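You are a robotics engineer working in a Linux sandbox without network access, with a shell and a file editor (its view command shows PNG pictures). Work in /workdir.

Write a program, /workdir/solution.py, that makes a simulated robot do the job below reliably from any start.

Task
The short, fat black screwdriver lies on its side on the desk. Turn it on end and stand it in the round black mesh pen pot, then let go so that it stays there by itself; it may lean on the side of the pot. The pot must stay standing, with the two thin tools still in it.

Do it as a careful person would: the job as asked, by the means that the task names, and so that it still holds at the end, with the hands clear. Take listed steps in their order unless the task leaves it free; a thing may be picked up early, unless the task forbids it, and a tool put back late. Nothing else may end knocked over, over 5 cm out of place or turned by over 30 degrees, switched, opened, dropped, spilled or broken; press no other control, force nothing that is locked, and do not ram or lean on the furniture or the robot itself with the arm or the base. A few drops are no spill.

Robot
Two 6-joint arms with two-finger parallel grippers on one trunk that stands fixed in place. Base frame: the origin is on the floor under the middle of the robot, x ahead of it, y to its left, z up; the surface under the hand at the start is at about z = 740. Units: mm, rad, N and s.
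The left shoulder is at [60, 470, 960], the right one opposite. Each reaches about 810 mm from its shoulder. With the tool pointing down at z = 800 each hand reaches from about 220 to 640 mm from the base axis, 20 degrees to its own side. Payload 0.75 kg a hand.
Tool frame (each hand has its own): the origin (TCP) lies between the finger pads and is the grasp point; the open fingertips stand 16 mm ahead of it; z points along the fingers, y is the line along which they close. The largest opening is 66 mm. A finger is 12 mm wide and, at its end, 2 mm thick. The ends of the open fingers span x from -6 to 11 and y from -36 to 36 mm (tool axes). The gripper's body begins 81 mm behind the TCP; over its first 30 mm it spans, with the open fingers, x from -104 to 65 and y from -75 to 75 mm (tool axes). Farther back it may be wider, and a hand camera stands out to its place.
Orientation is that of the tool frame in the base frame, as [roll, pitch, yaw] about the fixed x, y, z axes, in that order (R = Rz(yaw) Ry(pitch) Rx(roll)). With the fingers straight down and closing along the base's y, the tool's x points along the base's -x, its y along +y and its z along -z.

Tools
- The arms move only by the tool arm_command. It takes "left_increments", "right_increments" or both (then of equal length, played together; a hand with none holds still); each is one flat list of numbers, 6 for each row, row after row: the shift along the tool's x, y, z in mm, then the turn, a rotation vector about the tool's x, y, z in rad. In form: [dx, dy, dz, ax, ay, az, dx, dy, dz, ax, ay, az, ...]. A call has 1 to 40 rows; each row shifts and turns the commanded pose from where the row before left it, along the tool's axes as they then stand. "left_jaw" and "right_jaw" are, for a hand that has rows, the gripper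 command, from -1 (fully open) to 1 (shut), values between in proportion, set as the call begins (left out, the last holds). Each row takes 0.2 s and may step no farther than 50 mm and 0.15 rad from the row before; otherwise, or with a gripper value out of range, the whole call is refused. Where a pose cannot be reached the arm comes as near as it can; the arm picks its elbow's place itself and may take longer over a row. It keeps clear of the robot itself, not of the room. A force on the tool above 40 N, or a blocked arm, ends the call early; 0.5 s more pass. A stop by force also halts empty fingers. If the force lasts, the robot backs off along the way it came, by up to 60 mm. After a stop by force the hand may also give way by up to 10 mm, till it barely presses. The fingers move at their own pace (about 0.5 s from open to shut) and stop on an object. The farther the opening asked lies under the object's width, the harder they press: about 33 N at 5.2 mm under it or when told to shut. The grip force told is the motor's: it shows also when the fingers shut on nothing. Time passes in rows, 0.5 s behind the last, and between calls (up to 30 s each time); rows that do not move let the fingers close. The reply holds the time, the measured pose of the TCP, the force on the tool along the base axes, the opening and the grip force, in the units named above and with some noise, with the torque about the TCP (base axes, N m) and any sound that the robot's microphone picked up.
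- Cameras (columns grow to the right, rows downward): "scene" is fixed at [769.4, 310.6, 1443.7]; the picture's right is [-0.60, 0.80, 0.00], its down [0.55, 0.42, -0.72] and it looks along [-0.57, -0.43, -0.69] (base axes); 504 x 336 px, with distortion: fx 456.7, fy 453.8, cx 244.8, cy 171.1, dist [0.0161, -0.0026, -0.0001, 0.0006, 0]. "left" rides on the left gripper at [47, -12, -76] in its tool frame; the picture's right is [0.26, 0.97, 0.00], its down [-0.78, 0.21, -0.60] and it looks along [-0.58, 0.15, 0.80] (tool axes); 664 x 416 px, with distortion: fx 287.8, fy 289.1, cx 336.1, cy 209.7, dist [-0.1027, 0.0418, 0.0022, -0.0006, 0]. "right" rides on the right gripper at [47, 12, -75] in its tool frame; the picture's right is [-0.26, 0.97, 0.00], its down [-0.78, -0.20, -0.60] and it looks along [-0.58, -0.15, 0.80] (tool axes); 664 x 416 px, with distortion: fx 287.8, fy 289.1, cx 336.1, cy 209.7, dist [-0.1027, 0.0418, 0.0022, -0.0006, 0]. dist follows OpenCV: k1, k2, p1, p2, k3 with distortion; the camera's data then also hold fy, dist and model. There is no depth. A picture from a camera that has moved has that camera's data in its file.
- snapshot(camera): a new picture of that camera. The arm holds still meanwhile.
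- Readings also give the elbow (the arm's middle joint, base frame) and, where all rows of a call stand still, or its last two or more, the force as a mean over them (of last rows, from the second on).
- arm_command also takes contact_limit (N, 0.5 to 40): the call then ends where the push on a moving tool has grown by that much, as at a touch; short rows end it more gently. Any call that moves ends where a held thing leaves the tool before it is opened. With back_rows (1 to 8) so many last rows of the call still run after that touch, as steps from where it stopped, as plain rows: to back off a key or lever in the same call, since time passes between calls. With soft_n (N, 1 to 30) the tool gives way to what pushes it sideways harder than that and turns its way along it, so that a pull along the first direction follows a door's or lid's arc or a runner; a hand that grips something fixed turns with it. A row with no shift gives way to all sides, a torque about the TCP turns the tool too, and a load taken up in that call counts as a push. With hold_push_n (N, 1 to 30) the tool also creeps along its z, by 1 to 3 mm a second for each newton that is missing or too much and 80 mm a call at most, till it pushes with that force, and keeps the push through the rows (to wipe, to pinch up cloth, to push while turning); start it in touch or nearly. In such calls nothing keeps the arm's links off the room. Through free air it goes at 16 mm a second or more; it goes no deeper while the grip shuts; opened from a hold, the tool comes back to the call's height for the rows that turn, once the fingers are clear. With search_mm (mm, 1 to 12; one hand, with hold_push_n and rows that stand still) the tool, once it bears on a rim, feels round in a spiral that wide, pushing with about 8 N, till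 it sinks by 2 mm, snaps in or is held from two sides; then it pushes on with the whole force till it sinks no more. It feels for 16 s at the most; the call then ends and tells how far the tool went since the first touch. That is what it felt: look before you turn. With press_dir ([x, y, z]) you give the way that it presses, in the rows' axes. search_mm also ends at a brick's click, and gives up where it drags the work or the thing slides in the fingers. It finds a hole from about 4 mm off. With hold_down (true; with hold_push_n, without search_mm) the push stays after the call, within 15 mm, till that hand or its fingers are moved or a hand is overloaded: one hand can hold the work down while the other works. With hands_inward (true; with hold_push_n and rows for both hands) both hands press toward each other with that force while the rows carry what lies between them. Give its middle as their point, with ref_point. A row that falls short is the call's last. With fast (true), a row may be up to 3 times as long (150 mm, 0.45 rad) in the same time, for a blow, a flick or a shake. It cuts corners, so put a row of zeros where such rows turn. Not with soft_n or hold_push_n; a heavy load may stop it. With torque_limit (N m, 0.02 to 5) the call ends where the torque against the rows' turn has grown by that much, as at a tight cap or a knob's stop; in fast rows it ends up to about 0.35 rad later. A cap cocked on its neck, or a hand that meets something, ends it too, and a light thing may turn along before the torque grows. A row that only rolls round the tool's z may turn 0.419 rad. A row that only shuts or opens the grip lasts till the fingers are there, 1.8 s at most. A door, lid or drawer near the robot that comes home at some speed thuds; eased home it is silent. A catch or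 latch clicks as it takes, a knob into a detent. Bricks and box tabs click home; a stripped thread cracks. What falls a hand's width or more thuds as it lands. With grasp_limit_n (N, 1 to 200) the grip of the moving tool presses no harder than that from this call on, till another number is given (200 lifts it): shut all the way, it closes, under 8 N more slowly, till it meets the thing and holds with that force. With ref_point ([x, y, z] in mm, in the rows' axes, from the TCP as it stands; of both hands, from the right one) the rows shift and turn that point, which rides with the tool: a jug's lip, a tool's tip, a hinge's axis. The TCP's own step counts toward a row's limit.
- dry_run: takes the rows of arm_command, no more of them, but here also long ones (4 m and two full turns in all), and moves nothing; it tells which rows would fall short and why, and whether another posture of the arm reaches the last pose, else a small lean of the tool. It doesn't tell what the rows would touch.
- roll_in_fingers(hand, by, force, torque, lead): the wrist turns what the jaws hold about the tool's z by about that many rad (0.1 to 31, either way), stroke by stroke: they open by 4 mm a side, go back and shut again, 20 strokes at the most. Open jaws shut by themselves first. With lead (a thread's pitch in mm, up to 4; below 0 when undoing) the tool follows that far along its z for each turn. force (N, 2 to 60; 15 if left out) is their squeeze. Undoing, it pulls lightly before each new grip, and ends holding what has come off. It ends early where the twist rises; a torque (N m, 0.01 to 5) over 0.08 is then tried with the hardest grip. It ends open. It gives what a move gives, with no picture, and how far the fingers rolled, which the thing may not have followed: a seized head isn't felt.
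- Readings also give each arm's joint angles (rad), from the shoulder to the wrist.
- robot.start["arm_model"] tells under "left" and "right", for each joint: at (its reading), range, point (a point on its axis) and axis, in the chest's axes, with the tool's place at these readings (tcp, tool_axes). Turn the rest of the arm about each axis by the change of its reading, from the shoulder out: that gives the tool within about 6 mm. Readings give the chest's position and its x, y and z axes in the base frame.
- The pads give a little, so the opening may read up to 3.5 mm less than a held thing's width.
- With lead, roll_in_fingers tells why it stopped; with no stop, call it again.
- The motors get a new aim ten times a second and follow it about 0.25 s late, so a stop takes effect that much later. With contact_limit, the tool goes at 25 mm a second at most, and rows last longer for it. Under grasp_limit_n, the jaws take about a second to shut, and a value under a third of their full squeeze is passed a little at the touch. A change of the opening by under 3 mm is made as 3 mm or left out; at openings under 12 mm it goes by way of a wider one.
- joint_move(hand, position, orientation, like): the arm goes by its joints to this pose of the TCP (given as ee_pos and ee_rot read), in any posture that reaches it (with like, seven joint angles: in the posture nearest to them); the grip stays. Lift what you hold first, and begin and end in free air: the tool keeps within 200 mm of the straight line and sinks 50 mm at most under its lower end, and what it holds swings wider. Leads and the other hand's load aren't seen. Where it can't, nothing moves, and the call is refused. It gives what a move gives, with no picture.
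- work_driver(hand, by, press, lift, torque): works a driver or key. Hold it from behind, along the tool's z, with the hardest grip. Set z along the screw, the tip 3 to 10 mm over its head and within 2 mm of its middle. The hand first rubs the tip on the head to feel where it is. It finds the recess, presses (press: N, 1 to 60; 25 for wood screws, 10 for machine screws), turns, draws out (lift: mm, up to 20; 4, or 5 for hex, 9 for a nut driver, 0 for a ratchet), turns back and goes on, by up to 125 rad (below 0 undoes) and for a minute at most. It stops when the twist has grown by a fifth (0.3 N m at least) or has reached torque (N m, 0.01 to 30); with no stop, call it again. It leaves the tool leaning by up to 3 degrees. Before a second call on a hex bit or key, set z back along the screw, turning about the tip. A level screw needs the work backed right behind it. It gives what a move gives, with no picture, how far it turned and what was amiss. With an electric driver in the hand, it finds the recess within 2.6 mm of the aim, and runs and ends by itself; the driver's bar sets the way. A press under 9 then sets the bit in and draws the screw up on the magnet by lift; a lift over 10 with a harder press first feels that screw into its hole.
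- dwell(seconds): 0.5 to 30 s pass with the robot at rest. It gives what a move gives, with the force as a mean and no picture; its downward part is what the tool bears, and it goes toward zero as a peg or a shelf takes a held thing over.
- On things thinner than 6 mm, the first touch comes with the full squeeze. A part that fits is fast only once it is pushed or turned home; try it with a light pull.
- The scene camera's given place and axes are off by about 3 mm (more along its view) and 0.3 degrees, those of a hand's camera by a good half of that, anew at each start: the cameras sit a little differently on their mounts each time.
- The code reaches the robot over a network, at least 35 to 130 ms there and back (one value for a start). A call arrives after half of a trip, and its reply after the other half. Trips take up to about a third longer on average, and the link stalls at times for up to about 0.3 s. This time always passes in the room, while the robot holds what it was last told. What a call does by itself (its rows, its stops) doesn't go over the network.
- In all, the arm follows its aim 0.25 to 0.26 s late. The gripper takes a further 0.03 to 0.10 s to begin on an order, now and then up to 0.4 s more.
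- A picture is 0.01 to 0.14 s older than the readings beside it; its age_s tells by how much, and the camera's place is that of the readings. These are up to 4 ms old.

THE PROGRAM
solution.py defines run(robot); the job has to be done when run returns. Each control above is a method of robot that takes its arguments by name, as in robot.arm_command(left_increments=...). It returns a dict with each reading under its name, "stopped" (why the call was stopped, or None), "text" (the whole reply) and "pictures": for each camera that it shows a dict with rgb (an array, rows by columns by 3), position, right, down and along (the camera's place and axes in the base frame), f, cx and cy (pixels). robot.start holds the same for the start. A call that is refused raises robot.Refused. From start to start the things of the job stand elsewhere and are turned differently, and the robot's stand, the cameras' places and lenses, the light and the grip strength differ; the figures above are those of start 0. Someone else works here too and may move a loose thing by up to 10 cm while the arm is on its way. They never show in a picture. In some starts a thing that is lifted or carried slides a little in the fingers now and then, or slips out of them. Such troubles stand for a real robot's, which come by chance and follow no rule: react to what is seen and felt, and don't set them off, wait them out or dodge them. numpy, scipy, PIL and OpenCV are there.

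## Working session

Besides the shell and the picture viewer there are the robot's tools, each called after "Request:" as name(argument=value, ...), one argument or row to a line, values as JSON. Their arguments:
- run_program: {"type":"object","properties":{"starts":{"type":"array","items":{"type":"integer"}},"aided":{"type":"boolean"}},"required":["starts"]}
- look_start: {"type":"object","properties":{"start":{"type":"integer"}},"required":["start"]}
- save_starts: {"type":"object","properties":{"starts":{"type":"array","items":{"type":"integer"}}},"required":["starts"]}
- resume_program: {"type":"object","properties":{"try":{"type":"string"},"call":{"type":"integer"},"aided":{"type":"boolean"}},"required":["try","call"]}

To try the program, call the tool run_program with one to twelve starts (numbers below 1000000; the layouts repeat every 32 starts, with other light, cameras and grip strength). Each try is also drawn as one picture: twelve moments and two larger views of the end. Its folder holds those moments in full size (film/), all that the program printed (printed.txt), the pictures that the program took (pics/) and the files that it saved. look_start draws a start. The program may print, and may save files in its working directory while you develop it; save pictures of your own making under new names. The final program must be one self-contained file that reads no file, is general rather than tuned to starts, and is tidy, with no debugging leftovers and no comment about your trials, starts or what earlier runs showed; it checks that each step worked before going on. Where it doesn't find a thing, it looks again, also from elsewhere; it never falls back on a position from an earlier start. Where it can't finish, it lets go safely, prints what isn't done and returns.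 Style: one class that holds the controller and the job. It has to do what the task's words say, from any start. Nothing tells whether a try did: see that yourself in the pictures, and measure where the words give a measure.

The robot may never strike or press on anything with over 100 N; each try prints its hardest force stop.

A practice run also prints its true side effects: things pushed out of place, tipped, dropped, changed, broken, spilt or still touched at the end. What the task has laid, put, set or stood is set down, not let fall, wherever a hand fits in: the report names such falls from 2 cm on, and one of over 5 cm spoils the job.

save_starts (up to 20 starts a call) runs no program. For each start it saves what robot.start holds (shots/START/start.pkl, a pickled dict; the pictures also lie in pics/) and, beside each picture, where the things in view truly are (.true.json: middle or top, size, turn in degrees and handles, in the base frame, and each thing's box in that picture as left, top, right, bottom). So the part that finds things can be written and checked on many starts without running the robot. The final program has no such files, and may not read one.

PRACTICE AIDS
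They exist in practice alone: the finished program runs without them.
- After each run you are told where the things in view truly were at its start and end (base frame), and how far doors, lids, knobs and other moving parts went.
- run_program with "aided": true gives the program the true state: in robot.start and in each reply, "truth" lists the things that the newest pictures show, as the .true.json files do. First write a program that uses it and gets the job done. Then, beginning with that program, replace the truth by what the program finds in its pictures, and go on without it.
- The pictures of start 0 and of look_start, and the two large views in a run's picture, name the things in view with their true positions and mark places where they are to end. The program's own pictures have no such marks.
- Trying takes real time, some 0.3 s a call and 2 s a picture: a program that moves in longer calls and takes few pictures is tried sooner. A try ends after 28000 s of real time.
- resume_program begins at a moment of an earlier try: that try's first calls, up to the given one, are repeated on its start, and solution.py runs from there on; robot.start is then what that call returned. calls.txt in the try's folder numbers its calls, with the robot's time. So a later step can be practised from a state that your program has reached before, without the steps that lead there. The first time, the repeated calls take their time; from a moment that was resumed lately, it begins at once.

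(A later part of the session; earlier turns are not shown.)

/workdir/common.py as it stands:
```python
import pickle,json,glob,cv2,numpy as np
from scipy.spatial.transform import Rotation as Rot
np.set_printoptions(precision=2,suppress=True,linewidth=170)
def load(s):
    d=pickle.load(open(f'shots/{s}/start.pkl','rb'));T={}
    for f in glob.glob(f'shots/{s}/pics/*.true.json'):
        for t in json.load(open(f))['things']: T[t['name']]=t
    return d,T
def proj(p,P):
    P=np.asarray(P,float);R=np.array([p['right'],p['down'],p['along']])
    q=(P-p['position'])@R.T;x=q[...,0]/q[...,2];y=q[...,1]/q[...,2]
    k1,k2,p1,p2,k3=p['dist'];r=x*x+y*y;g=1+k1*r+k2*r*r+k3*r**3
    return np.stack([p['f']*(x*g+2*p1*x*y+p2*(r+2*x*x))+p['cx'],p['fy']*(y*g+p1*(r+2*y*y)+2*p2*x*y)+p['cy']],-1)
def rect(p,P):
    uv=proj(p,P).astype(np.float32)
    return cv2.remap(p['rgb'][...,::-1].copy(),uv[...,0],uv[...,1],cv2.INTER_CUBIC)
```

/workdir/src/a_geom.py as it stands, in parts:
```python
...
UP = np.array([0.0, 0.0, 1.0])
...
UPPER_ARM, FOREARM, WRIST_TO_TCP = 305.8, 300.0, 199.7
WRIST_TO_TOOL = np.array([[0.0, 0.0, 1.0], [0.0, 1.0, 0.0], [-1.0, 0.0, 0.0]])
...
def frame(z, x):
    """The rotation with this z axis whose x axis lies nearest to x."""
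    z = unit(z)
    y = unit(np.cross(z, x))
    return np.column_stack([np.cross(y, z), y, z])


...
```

Request:
resume_program(
  try="004_start0",
  call=37,
  aided=true,
)

```text
start 0: the program ran to its end; ended at 63 s after 24 calls; force stops 0; side effects: pin vice is still touched; stubby screwdriver is still touched; picture: runs/006_start0/film.png
truly, at the start (base frame, mm): stubby screwdriver middle [351.0, -127.0, 756.0], turned 8.0 degrees; pen pot middle [480.0, 100.0, 789.0], turned 90.0 degrees; fibreglass brush middle [469.0, 109.0, 803.0], turned 90.0 degrees; pin vice middle [491.0, 92.0, 803.0], turned 90.0 degrees; lid middle [640.0, -400.0, 813.0], turned 90.0 degrees; tin of grey paint middle [640.0, -400.0, 775.0], turned 90.0 degrees; jeweller's screwdriver middle [676.0, -83.0, 746.0], turned 93.0 degrees
truly, at the end (base frame, mm): stubby screwdriver middle [469.0, 98.0, 791.0], turned -76.0 degrees; pen pot middle [468.0, 101.0, 789.0], turned 91.0 degrees; pin vice middle [481.0, 85.0, 804.0], turned 83.0 degrees; fibreglass brush middle [456.0, 116.0, 803.0], turned 87.0 degrees; axle punch middle [672.0, 104.0, 746.0], turned 117.0 degrees; small screw middle [653.0, 230.0, 744.0], turned 67.0 degrees; black tool tray middle [700.0, 74.0, 749.0], turned 95.0 degrees; small screw middle [650.0, 252.0, 744.0], turned -53.0 degrees; small screw middle [664.0, 244.0, 744.0], turned -143.0 degrees; tweezer arm middle [722.0, 73.0, 747.0], turned to 0.0 degrees (shut 0.0, open 5.0); steel tweezers middle [727.0, 76.0, 747.0], turned 99.0 degrees; jeweller's screwdriver middle [676.0, -83.0, 746.0], turned 93.0 degrees; jeweller's screwdriver middle [700.0, -69.0, 746.0], turned 97.0 degrees; jeweller's screwdriver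 middle [728.0, -85.0, 746.0], turned 91.0 degrees; jeweller's screwdriver middle [751.0, -62.0, 746.0], turned 98.0 degrees; right catch of the spares tub middle [800.0, -149.0, 763.0], turned to -0.0 degrees (shut 0.0, open 90.0)
truly, parts that move: tweezer arm turns from 0 (shut) to 5 (open) degrees: 0 at the start, 0 to 0 on the way, 0 at the end; right catch of the spares tub turns from 0 (shut) to 90 (open) degrees: -0 at the start, -0 to -0 on the way, -0 at the end
 sd [  3.  -5. 898.] pot [480. 100.] 0 | [-11.   9. 803.] 90 31 | [ 11.  -8. 803.] 90 31 Fz 5.2 z 938.0
to850 sd [  2.   1. 850.] pot [480. 100.] 0 | [-11.   9. 803.] 90 31 | [ 11.  -8. 803.] 90 31 Fz 4.5 z 890.2
to826 sd [  1.   2. 827.] pot [480. 100.] 0 | [-11.   9. 803.] 90 31 | [ 11.  -8. 803.] 90 31 Fz 5.3 z 867.1
dx14 sd [ 11.   3. 820.] pot [480. 100.] 0 | [-11.   9. 803.] 89 31 | [ 14.  -8. 803.] 87 31 Fz -1.9 z 860.5
dx-28 sd [  0.   3. 804.] pot [464. 103.] 0 | [-19.   9. 804.] 71 30 | [ 13.  -8. 803.] 82 31 Fz -4.1 z 843.8
dx16 sd [ 14.   0. 820.] pot [464. 103.] 0 | [ -8.   9. 802.] 77 34 | [ 23. -11. 806.] 63 25 Fz -1.0 z 860.5
to820 sd [  2.   3. 807.] pot [464. 102.] 0 | [-14.  10. 803.] 76 31 | [ 11. -13. 803.] 69 32 Fz -2.7 z 846.5
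to812 sd [ -1.   1. 806.] pot [464. 103.] 0 | [-17.   9. 804.] 74 30 | [ 10. -14. 803.] 70 32 Fz -7.5 z 846.1
to806 sd [ -2.   1. 807.] pot [464. 103.] 0 | [-18.  10. 804.] 73 29 | [  8. -13. 802.] 71 32 Fz -7.9 z 846.6
to800 sd [  1.  -1. 810.] pot [464. 103.] 0 | [ -9.  10. 802.] 78 33 | [ 11. -14. 803.] 71 32 Fz -2.4 z 850.1
to795 sd [  2.  -1. 810.] pot [468.  98.] 0 | [ -9.  10. 802.] 81 33 | [ 13. -14. 804.] 74 30 Fz 6.4 z 850.3
to791 sd [  1.  -3. 791.] pot [468. 101.] 0 | [-12.  15. 803.] 87 31 | [ 13. -16. 804.] 83 29 Fz 6.1 z 832.0
```

```bash
cd /workdir; cat > src/c_kin.py <<'E'
def joints_for(shoulder, pos, rot):
    """Waist, shoulder, elbow and the three wrist angles for a pose, and the wrist's distance."""
    arm = pos - WRIST_TO_TCP * rot[:, 2] - shoulder
    span = np.linalg.norm(arm)
    elbow = np.arccos(np.clip((span ** 2 - UPPER_ARM ** 2 - FOREARM ** 2) / (2 * UPPER_ARM * FOREARM), -1, 1))
    waist = np.arctan2(arm[1], arm[0])
    lift = np.arcsin(arm[2] / span) + np.arctan2(FOREARM * np.sin(elbow), UPPER_ARM + FOREARM * np.cos(elbow))
    forearm = Rotation.from_euler("ZY", [waist, elbow - lift])
    wrist = (forearm.inv() * Rotation.from_matrix(rot @ WRIST_TO_TOOL.T)).as_euler("XYX")
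    return np.array([waist, lift, elbow, *wrist]), span


def pose_for(shoulder, joints):
    waist, lift, elbow = joints[:3]
    forearm = Rotation.from_euler("ZY", [waist, elbow - lift])
    rot = (forearm * Rotation.from_euler("XYX", joints[3:])).as_matrix() @ WRIST_TO_TOOL
    upper_arm = Rotation.from_euler("ZY", [waist, -lift]).apply([UPPER_ARM, 0, 0])
    return shoulder + upper_arm + forearm.apply([FOREARM, 0, 0]) + WRIST_TO_TCP * rot[:, 2], rot


E
cat src/a_geom.py src/c_kin.py - > solution.py <<'E'
def run(robot):
    np.set_printoptions(precision=1,suppress=True,linewidth=170)
    st=robot.start;rng=np.random.default_rng(1);import pickle;log=[]
    for h,sg in(('left',1),('right',-1)):
        S=np.array([60,470*sg,960.])
        pose=lambda:(np.array(st[h+'_ee_pos']),Rotation.from_euler('xyz',st[h+'_ee_rot']).as_matrix())
        ap,aR=pose();aR=frame(-UP,[-1,0,0])
        for base in([400,130*sg,950],[330,250*sg,900]):
            q0=joints_for(S,np.array(base,float),frame(-UP,[-1,0,0]))[0]
            for i in range(14):
                q=q0+rng.uniform(-1,1,6)*[.04,.05,.06,.1,.1,.1]
                p,R=pose_for(S,q);w=Rotation.from_matrix(aR.T@R).as_rotvec();n=8;rows=[]
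                for k in range(n): rows+=[*((aR@Rotation.from_rotvec(w*k/n).as_matrix()).T@(p-ap)/n),*(w/n)]
                m0=joints_for(S,*pose())[0]
                st=robot.arm_command(**{h+'_increments':[float(v) for v in rows]});ap,aR=p,R
                m=joints_for(S,*pose())[0];log.append((h,base[0],m-m0,q-m))
    pickle.dump(log,open('log.pkl','wb'))
E
```

```text
(no output)
```

Request:
run_program(
  starts=[0,5,9],
  aided=true,
)

```text
start 0: the program ran to its end; ended at 122 s after 56 calls; force stops 0; side effects: none; picture: runs/007_start0/film.png
truly, at the start (base frame, mm): stubby screwdriver middle [351.0, -127.0, 756.0], turned 8.0 degrees; pen pot middle [480.0, 100.0, 789.0], turned 90.0 degrees; fibreglass brush middle [469.0, 109.0, 803.0], turned 90.0 degrees; pin vice middle [491.0, 92.0, 803.0], turned 90.0 degrees; lid middle [640.0, -400.0, 813.0], turned 90.0 degrees; tin of grey paint middle [640.0, -400.0, 775.0], turned 90.0 degrees; jeweller's screwdriver middle [676.0, -83.0, 746.0], turned 93.0 degrees
truly, at the end (base frame, mm): stubby screwdriver middle [351.0, -127.0, 756.0], turned 8.0 degrees; pen pot middle [480.0, 100.0, 789.0], turned 90.0 degrees; fibreglass brush middle [469.0, 109.0, 803.0], turned 90.0 degrees; pin vice middle [491.0, 92.0, 803.0], turned 90.0 degrees; lid middle [640.0, -400.0, 813.0], turned 90.0 degrees; tin of grey paint middle [640.0, -400.0, 775.0], turned 90.0 degrees; glue bottle cap middle [610.0, -500.0, 820.0], turned 90.0 degrees; glue bottle middle [610.0, -500.0, 783.0], turned 90.0 degrees; jeweller's screwdriver middle [676.0, -83.0, 746.0], turned 93.0 degrees; axle punch middle [672.0, 104.0, 746.0], turned 117.0 degrees; brass wheel gauge middle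 [679.0, 42.0, 745.0], turned 78.0 degrees; black tool tray middle [700.0, 74.0, 749.0], turned 95.0 degrees
truly, parts that move: tweezer arm turns from 0 (shut) to 5 (open) degrees: 0 at the start, 0 to 0 on the way, 0 at the end; right catch of the spares tub turns from 0 (shut) to 90 (open) degrees: -0 at the start, -0 to -0 on the way, -0 at the end

start 5: the program ran to its end; ended at 123 s after 56 calls; force stops 0; side effects: none; picture: runs/007_start5/film.png
truly, at the start (base frame, mm): stubby screwdriver middle [455.0, -163.0, 756.0], turned 57.0 degrees; pen pot middle [430.0, 100.0, 789.0], turned 90.0 degrees; fibreglass brush middle [419.0, 108.0, 803.0], turned 90.0 degrees; pin vice middle [441.0, 92.0, 803.0], turned 90.0 degrees
truly, at the end (base frame, mm): stubby screwdriver middle [455.0, -163.0, 756.0], turned 57.0 degrees; pen pot middle [430.0, 100.0, 789.0], turned 90.0 degrees; fibreglass brush middle [419.0, 108.0, 803.0], turned 90.0 degrees; pin vice middle [441.0, 92.0, 803.0], turned 90.0 degrees; lid middle [590.0, -400.0, 813.0], turned 90.0 degrees; tin of grey paint middle [590.0, -400.0, 775.0], turned 90.0 degrees; glue bottle cap middle [560.0, -500.0, 820.0], turned 90.0 degrees; glue bottle middle [560.0, -500.0, 783.0], turned 90.0 degrees; jeweller's screwdriver middle [626.0, -84.0, 746.0], turned 93.0 degrees; axle punch middle [622.0, 104.0, 746.0], turned 117.0 degrees; jeweller's screwdriver middle [650.0, -70.0, 746.0], turned 97.0 degrees; brass wheel gauge middle [629.0, 42.0, 745.0], turned 78.0 degrees; black tool tray middle [650.0, 74.0, 749.0], turned 95.0 degrees; art brush middle [700.0, -385.0, 745.0], turned 98.0 degrees; jeweller's screwdriver middle [678.0, -85.0, 746.0],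 turned 91.0 degrees; tweezer arm middle [672.0, 73.0, 747.0], turned to 0.0 degrees (shut 0.0, open 5.0)
truly, parts that move: tweezer arm turns from 0 (shut) to 5 (open) degrees: 0 at the start, 0 to 0 on the way, 0 at the end; right catch of the spares tub turns from 0 (shut) to 90 (open) degrees: -0 at the start, -0 to -0 on the way, -0 at the end

start 9: the program ran to its end; ended at 121 s after 56 calls; force stops 0; side effects: none; picture: runs/007_start9/film.png
truly, at the start (base frame, mm): stubby screwdriver middle [341.0, -209.0, 756.0], turned -9.0 degrees; pen pot middle [430.0, 100.0, 789.0], turned 90.0 degrees; fibreglass brush middle [419.0, 108.0, 803.0], turned 90.0 degrees; pin vice middle [441.0, 92.0, 803.0], turned 90.0 degrees; lid middle [590.0, -400.0, 813.0], turned 90.0 degrees; jeweller's screwdriver middle [626.0, -84.0, 746.0], turned 93.0 degrees
truly, at the end (base frame, mm): stubby screwdriver middle [341.0, -209.0, 756.0], turned -9.0 degrees; pen pot middle [430.0, 100.0, 789.0], turned 90.0 degrees; fibreglass brush middle [419.0, 108.0, 803.0], turned 90.0 degrees; pin vice middle [441.0, 92.0, 803.0], turned 90.0 degrees; lid middle [590.0, -400.0, 813.0], turned 90.0 degrees; tin of grey paint middle [590.0, -400.0, 775.0], turned 90.0 degrees; glue bottle cap middle [560.0, -500.0, 820.0], turned 90.0 degrees; glue bottle middle [560.0, -500.0, 783.0], turned 90.0 degrees; axle punch middle [622.0, 104.0, 746.0], turned 117.0 degrees; jeweller's screwdriver middle [626.0, -84.0, 746.0], turned 93.0 degrees; jeweller's screwdriver middle [650.0, -70.0, 746.0], turned 97.0 degrees; brass wheel gauge middle [629.0, 42.0, 745.0], turned 78.0 degrees; black tool tray middle [650.0, 74.0, 749.0], turned 95.0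 degrees; jeweller's screwdriver middle [678.0, -85.0, 746.0], turned 91.0 degrees; art brush middle [700.0, -385.0, 745.0], turned 98.0 degrees; tweezer arm middle [672.0, 73.0, 747.0], turned to 0.0 degrees (shut 0.0, open 5.0)
truly, parts that move: tweezer arm turns from 0 (shut) to 5 (open) degrees: 0 at the start, 0 to 0 on the way, 0 at the end; right catch of the spares tub turns from 0 (shut) to 90 (open) degrees: -0 at the start, -0 to -0 on the way, -0 at the end
```

```bash
cd /workdir; cat > t4.py <<'E'
from common import *
np.set_printoptions(precision=1)
for f in sorted(glob.glob('runs/00[789]_*/log.pkl')):
    L=pickle.load(open(f,'rb'))
    for h in('left','right'):
      for b in (400,330):
        d=np.array([l[2] for l in L if l[:2]==(h,b)])*1e3;g=np.array([l[3] for l in L if l[:2]==(h,b)])*1e3
        P=np.nanmean(np.where(d>4,g,np.nan),0);M=np.nanmean(np.where(d<-4,g,np.nan),0);S=np.nanstd(np.where(d>4,g-P,np.where(d<-4,g-M,np.nan)),0)
        print(f[5:15],h,b,'half',(P-M)/2,'mid',(P+M)/2,'sd',S)
print(np.c_[d[:,1],g[:,1],d[:,2],g[:,2]].T)
E
python3 t4.py
```

```text
007_start0 left 400 half [ 2.6 21.2  5.7  3.2  4.4  1.2] mid [  0.2  17.3   9.   -0.8 -18.8   1.1] sd [1.2 1.9 4.6 2.4 3.7 2.4]
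007_start0 left 330 half [ 2.4 15.9  8.7  2.5  4.4  2.6] mid [  3.5   3.2   9.1  -2.1 -23.1   5.1] sd [2.  1.8 2.5 2.7 4.  3.7]
007_start0 right 400 half [ 2.7 19.2  5.5  2.9  5.5  3.5] mid [ -0.7  17.6   8.9   4.2 -17.4   2.2] sd [1.2 2.3 4.7 2.  4.1 2.4]
007_start0 right 330 half [ 4.3 13.4  6.   4.5  5.3  2. ] mid [ -0.1   3.9   5.9   4.7 -16.4   0.8] sd [1.1 8.2 2.1 3.3 2.2 3.1]
007_start5 left 400 half [ 3.4 20.7  5.   4.1  5.9  2.5] mid [ -0.4  16.3   6.9   0.5 -17.2  -0.3] sd [1.5 1.8 2.5 1.4 3.  2.7]
007_start5 left 330 half [ 3.6 14.6  8.2  3.   4.2  2.5] mid [  3.1   3.6   6.8   0.9 -21.3   4.4] sd [1.7 1.2 2.1 2.9 3.  3.5]
007_start5 right 400 half [ 2.8 20.7  7.2  2.2  4.4  1.4] mid [ 0.  11.7 -2.8  1.  -9.4  0.2] sd [1.1 2.4 5.3 1.4 3.5 2. ]
007_start5 right 330 half [ 2.7 17.9  7.1  2.8  5.1  2.2] mid [  1.9   4.4   1.3  -1.1 -11.6   5.1] sd [1.9 2.8 2.5 2.4 4.6 3.2]
007_start9 left 400 half [ 2.3 19.6  3.8  3.5  4.4  3.4] mid [ -1.1   8.7   4.7   1.7 -16.1  -0.4] sd [1.2 7.2 3.2 1.8 4.  1.9]
007_start9 left 330 half [ 3.  16.4  8.   2.9  4.6  1. ] mid [  1.    1.1   7.    2.1 -20.7   2.2] sd [1.8 2.1 2.2 2.8 2.8 4.5]
007_start9 right 400 half [ 3.3 15.7  6.3  2.8  6.   5. ] mid [ -1.1  14.8   6.1   5.4 -13.9  -0.7] sd [1.6 9.8 4.4 2.  4.9 2.9]
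007_start9 right 330 half [ 3.8 15.5  6.3  2.6  4.6  3.9] mid [ -2.    3.3   5.    6.2 -16.   -2.3] sd [2.  1.6 3.1 3.8 4.4 5.2]
[[384.5   2.6 -32.5   3.5  18.4   2.    8.7  23.2  -3.9 -13.3 -24.9 -16.3  -2.1  21.7]
 [ 18.4 -11.3 -14.1  15.   20.1  17.5  16.5  18.6 -17.1 -13.1  -9.  -12.5  -9.7  20.4]
 [636.2  36.6 -27.   17.7 -19.2 -13.1   6.   19.8  31.7  29.9 -45.2 -15.4  32.3  21. ]
 [ 11.4  11.6  -5.8   6.   -1.5   1.5  11.3  13.8   7.   10.7   3.3  -3.9  15.3  14.2]]
```

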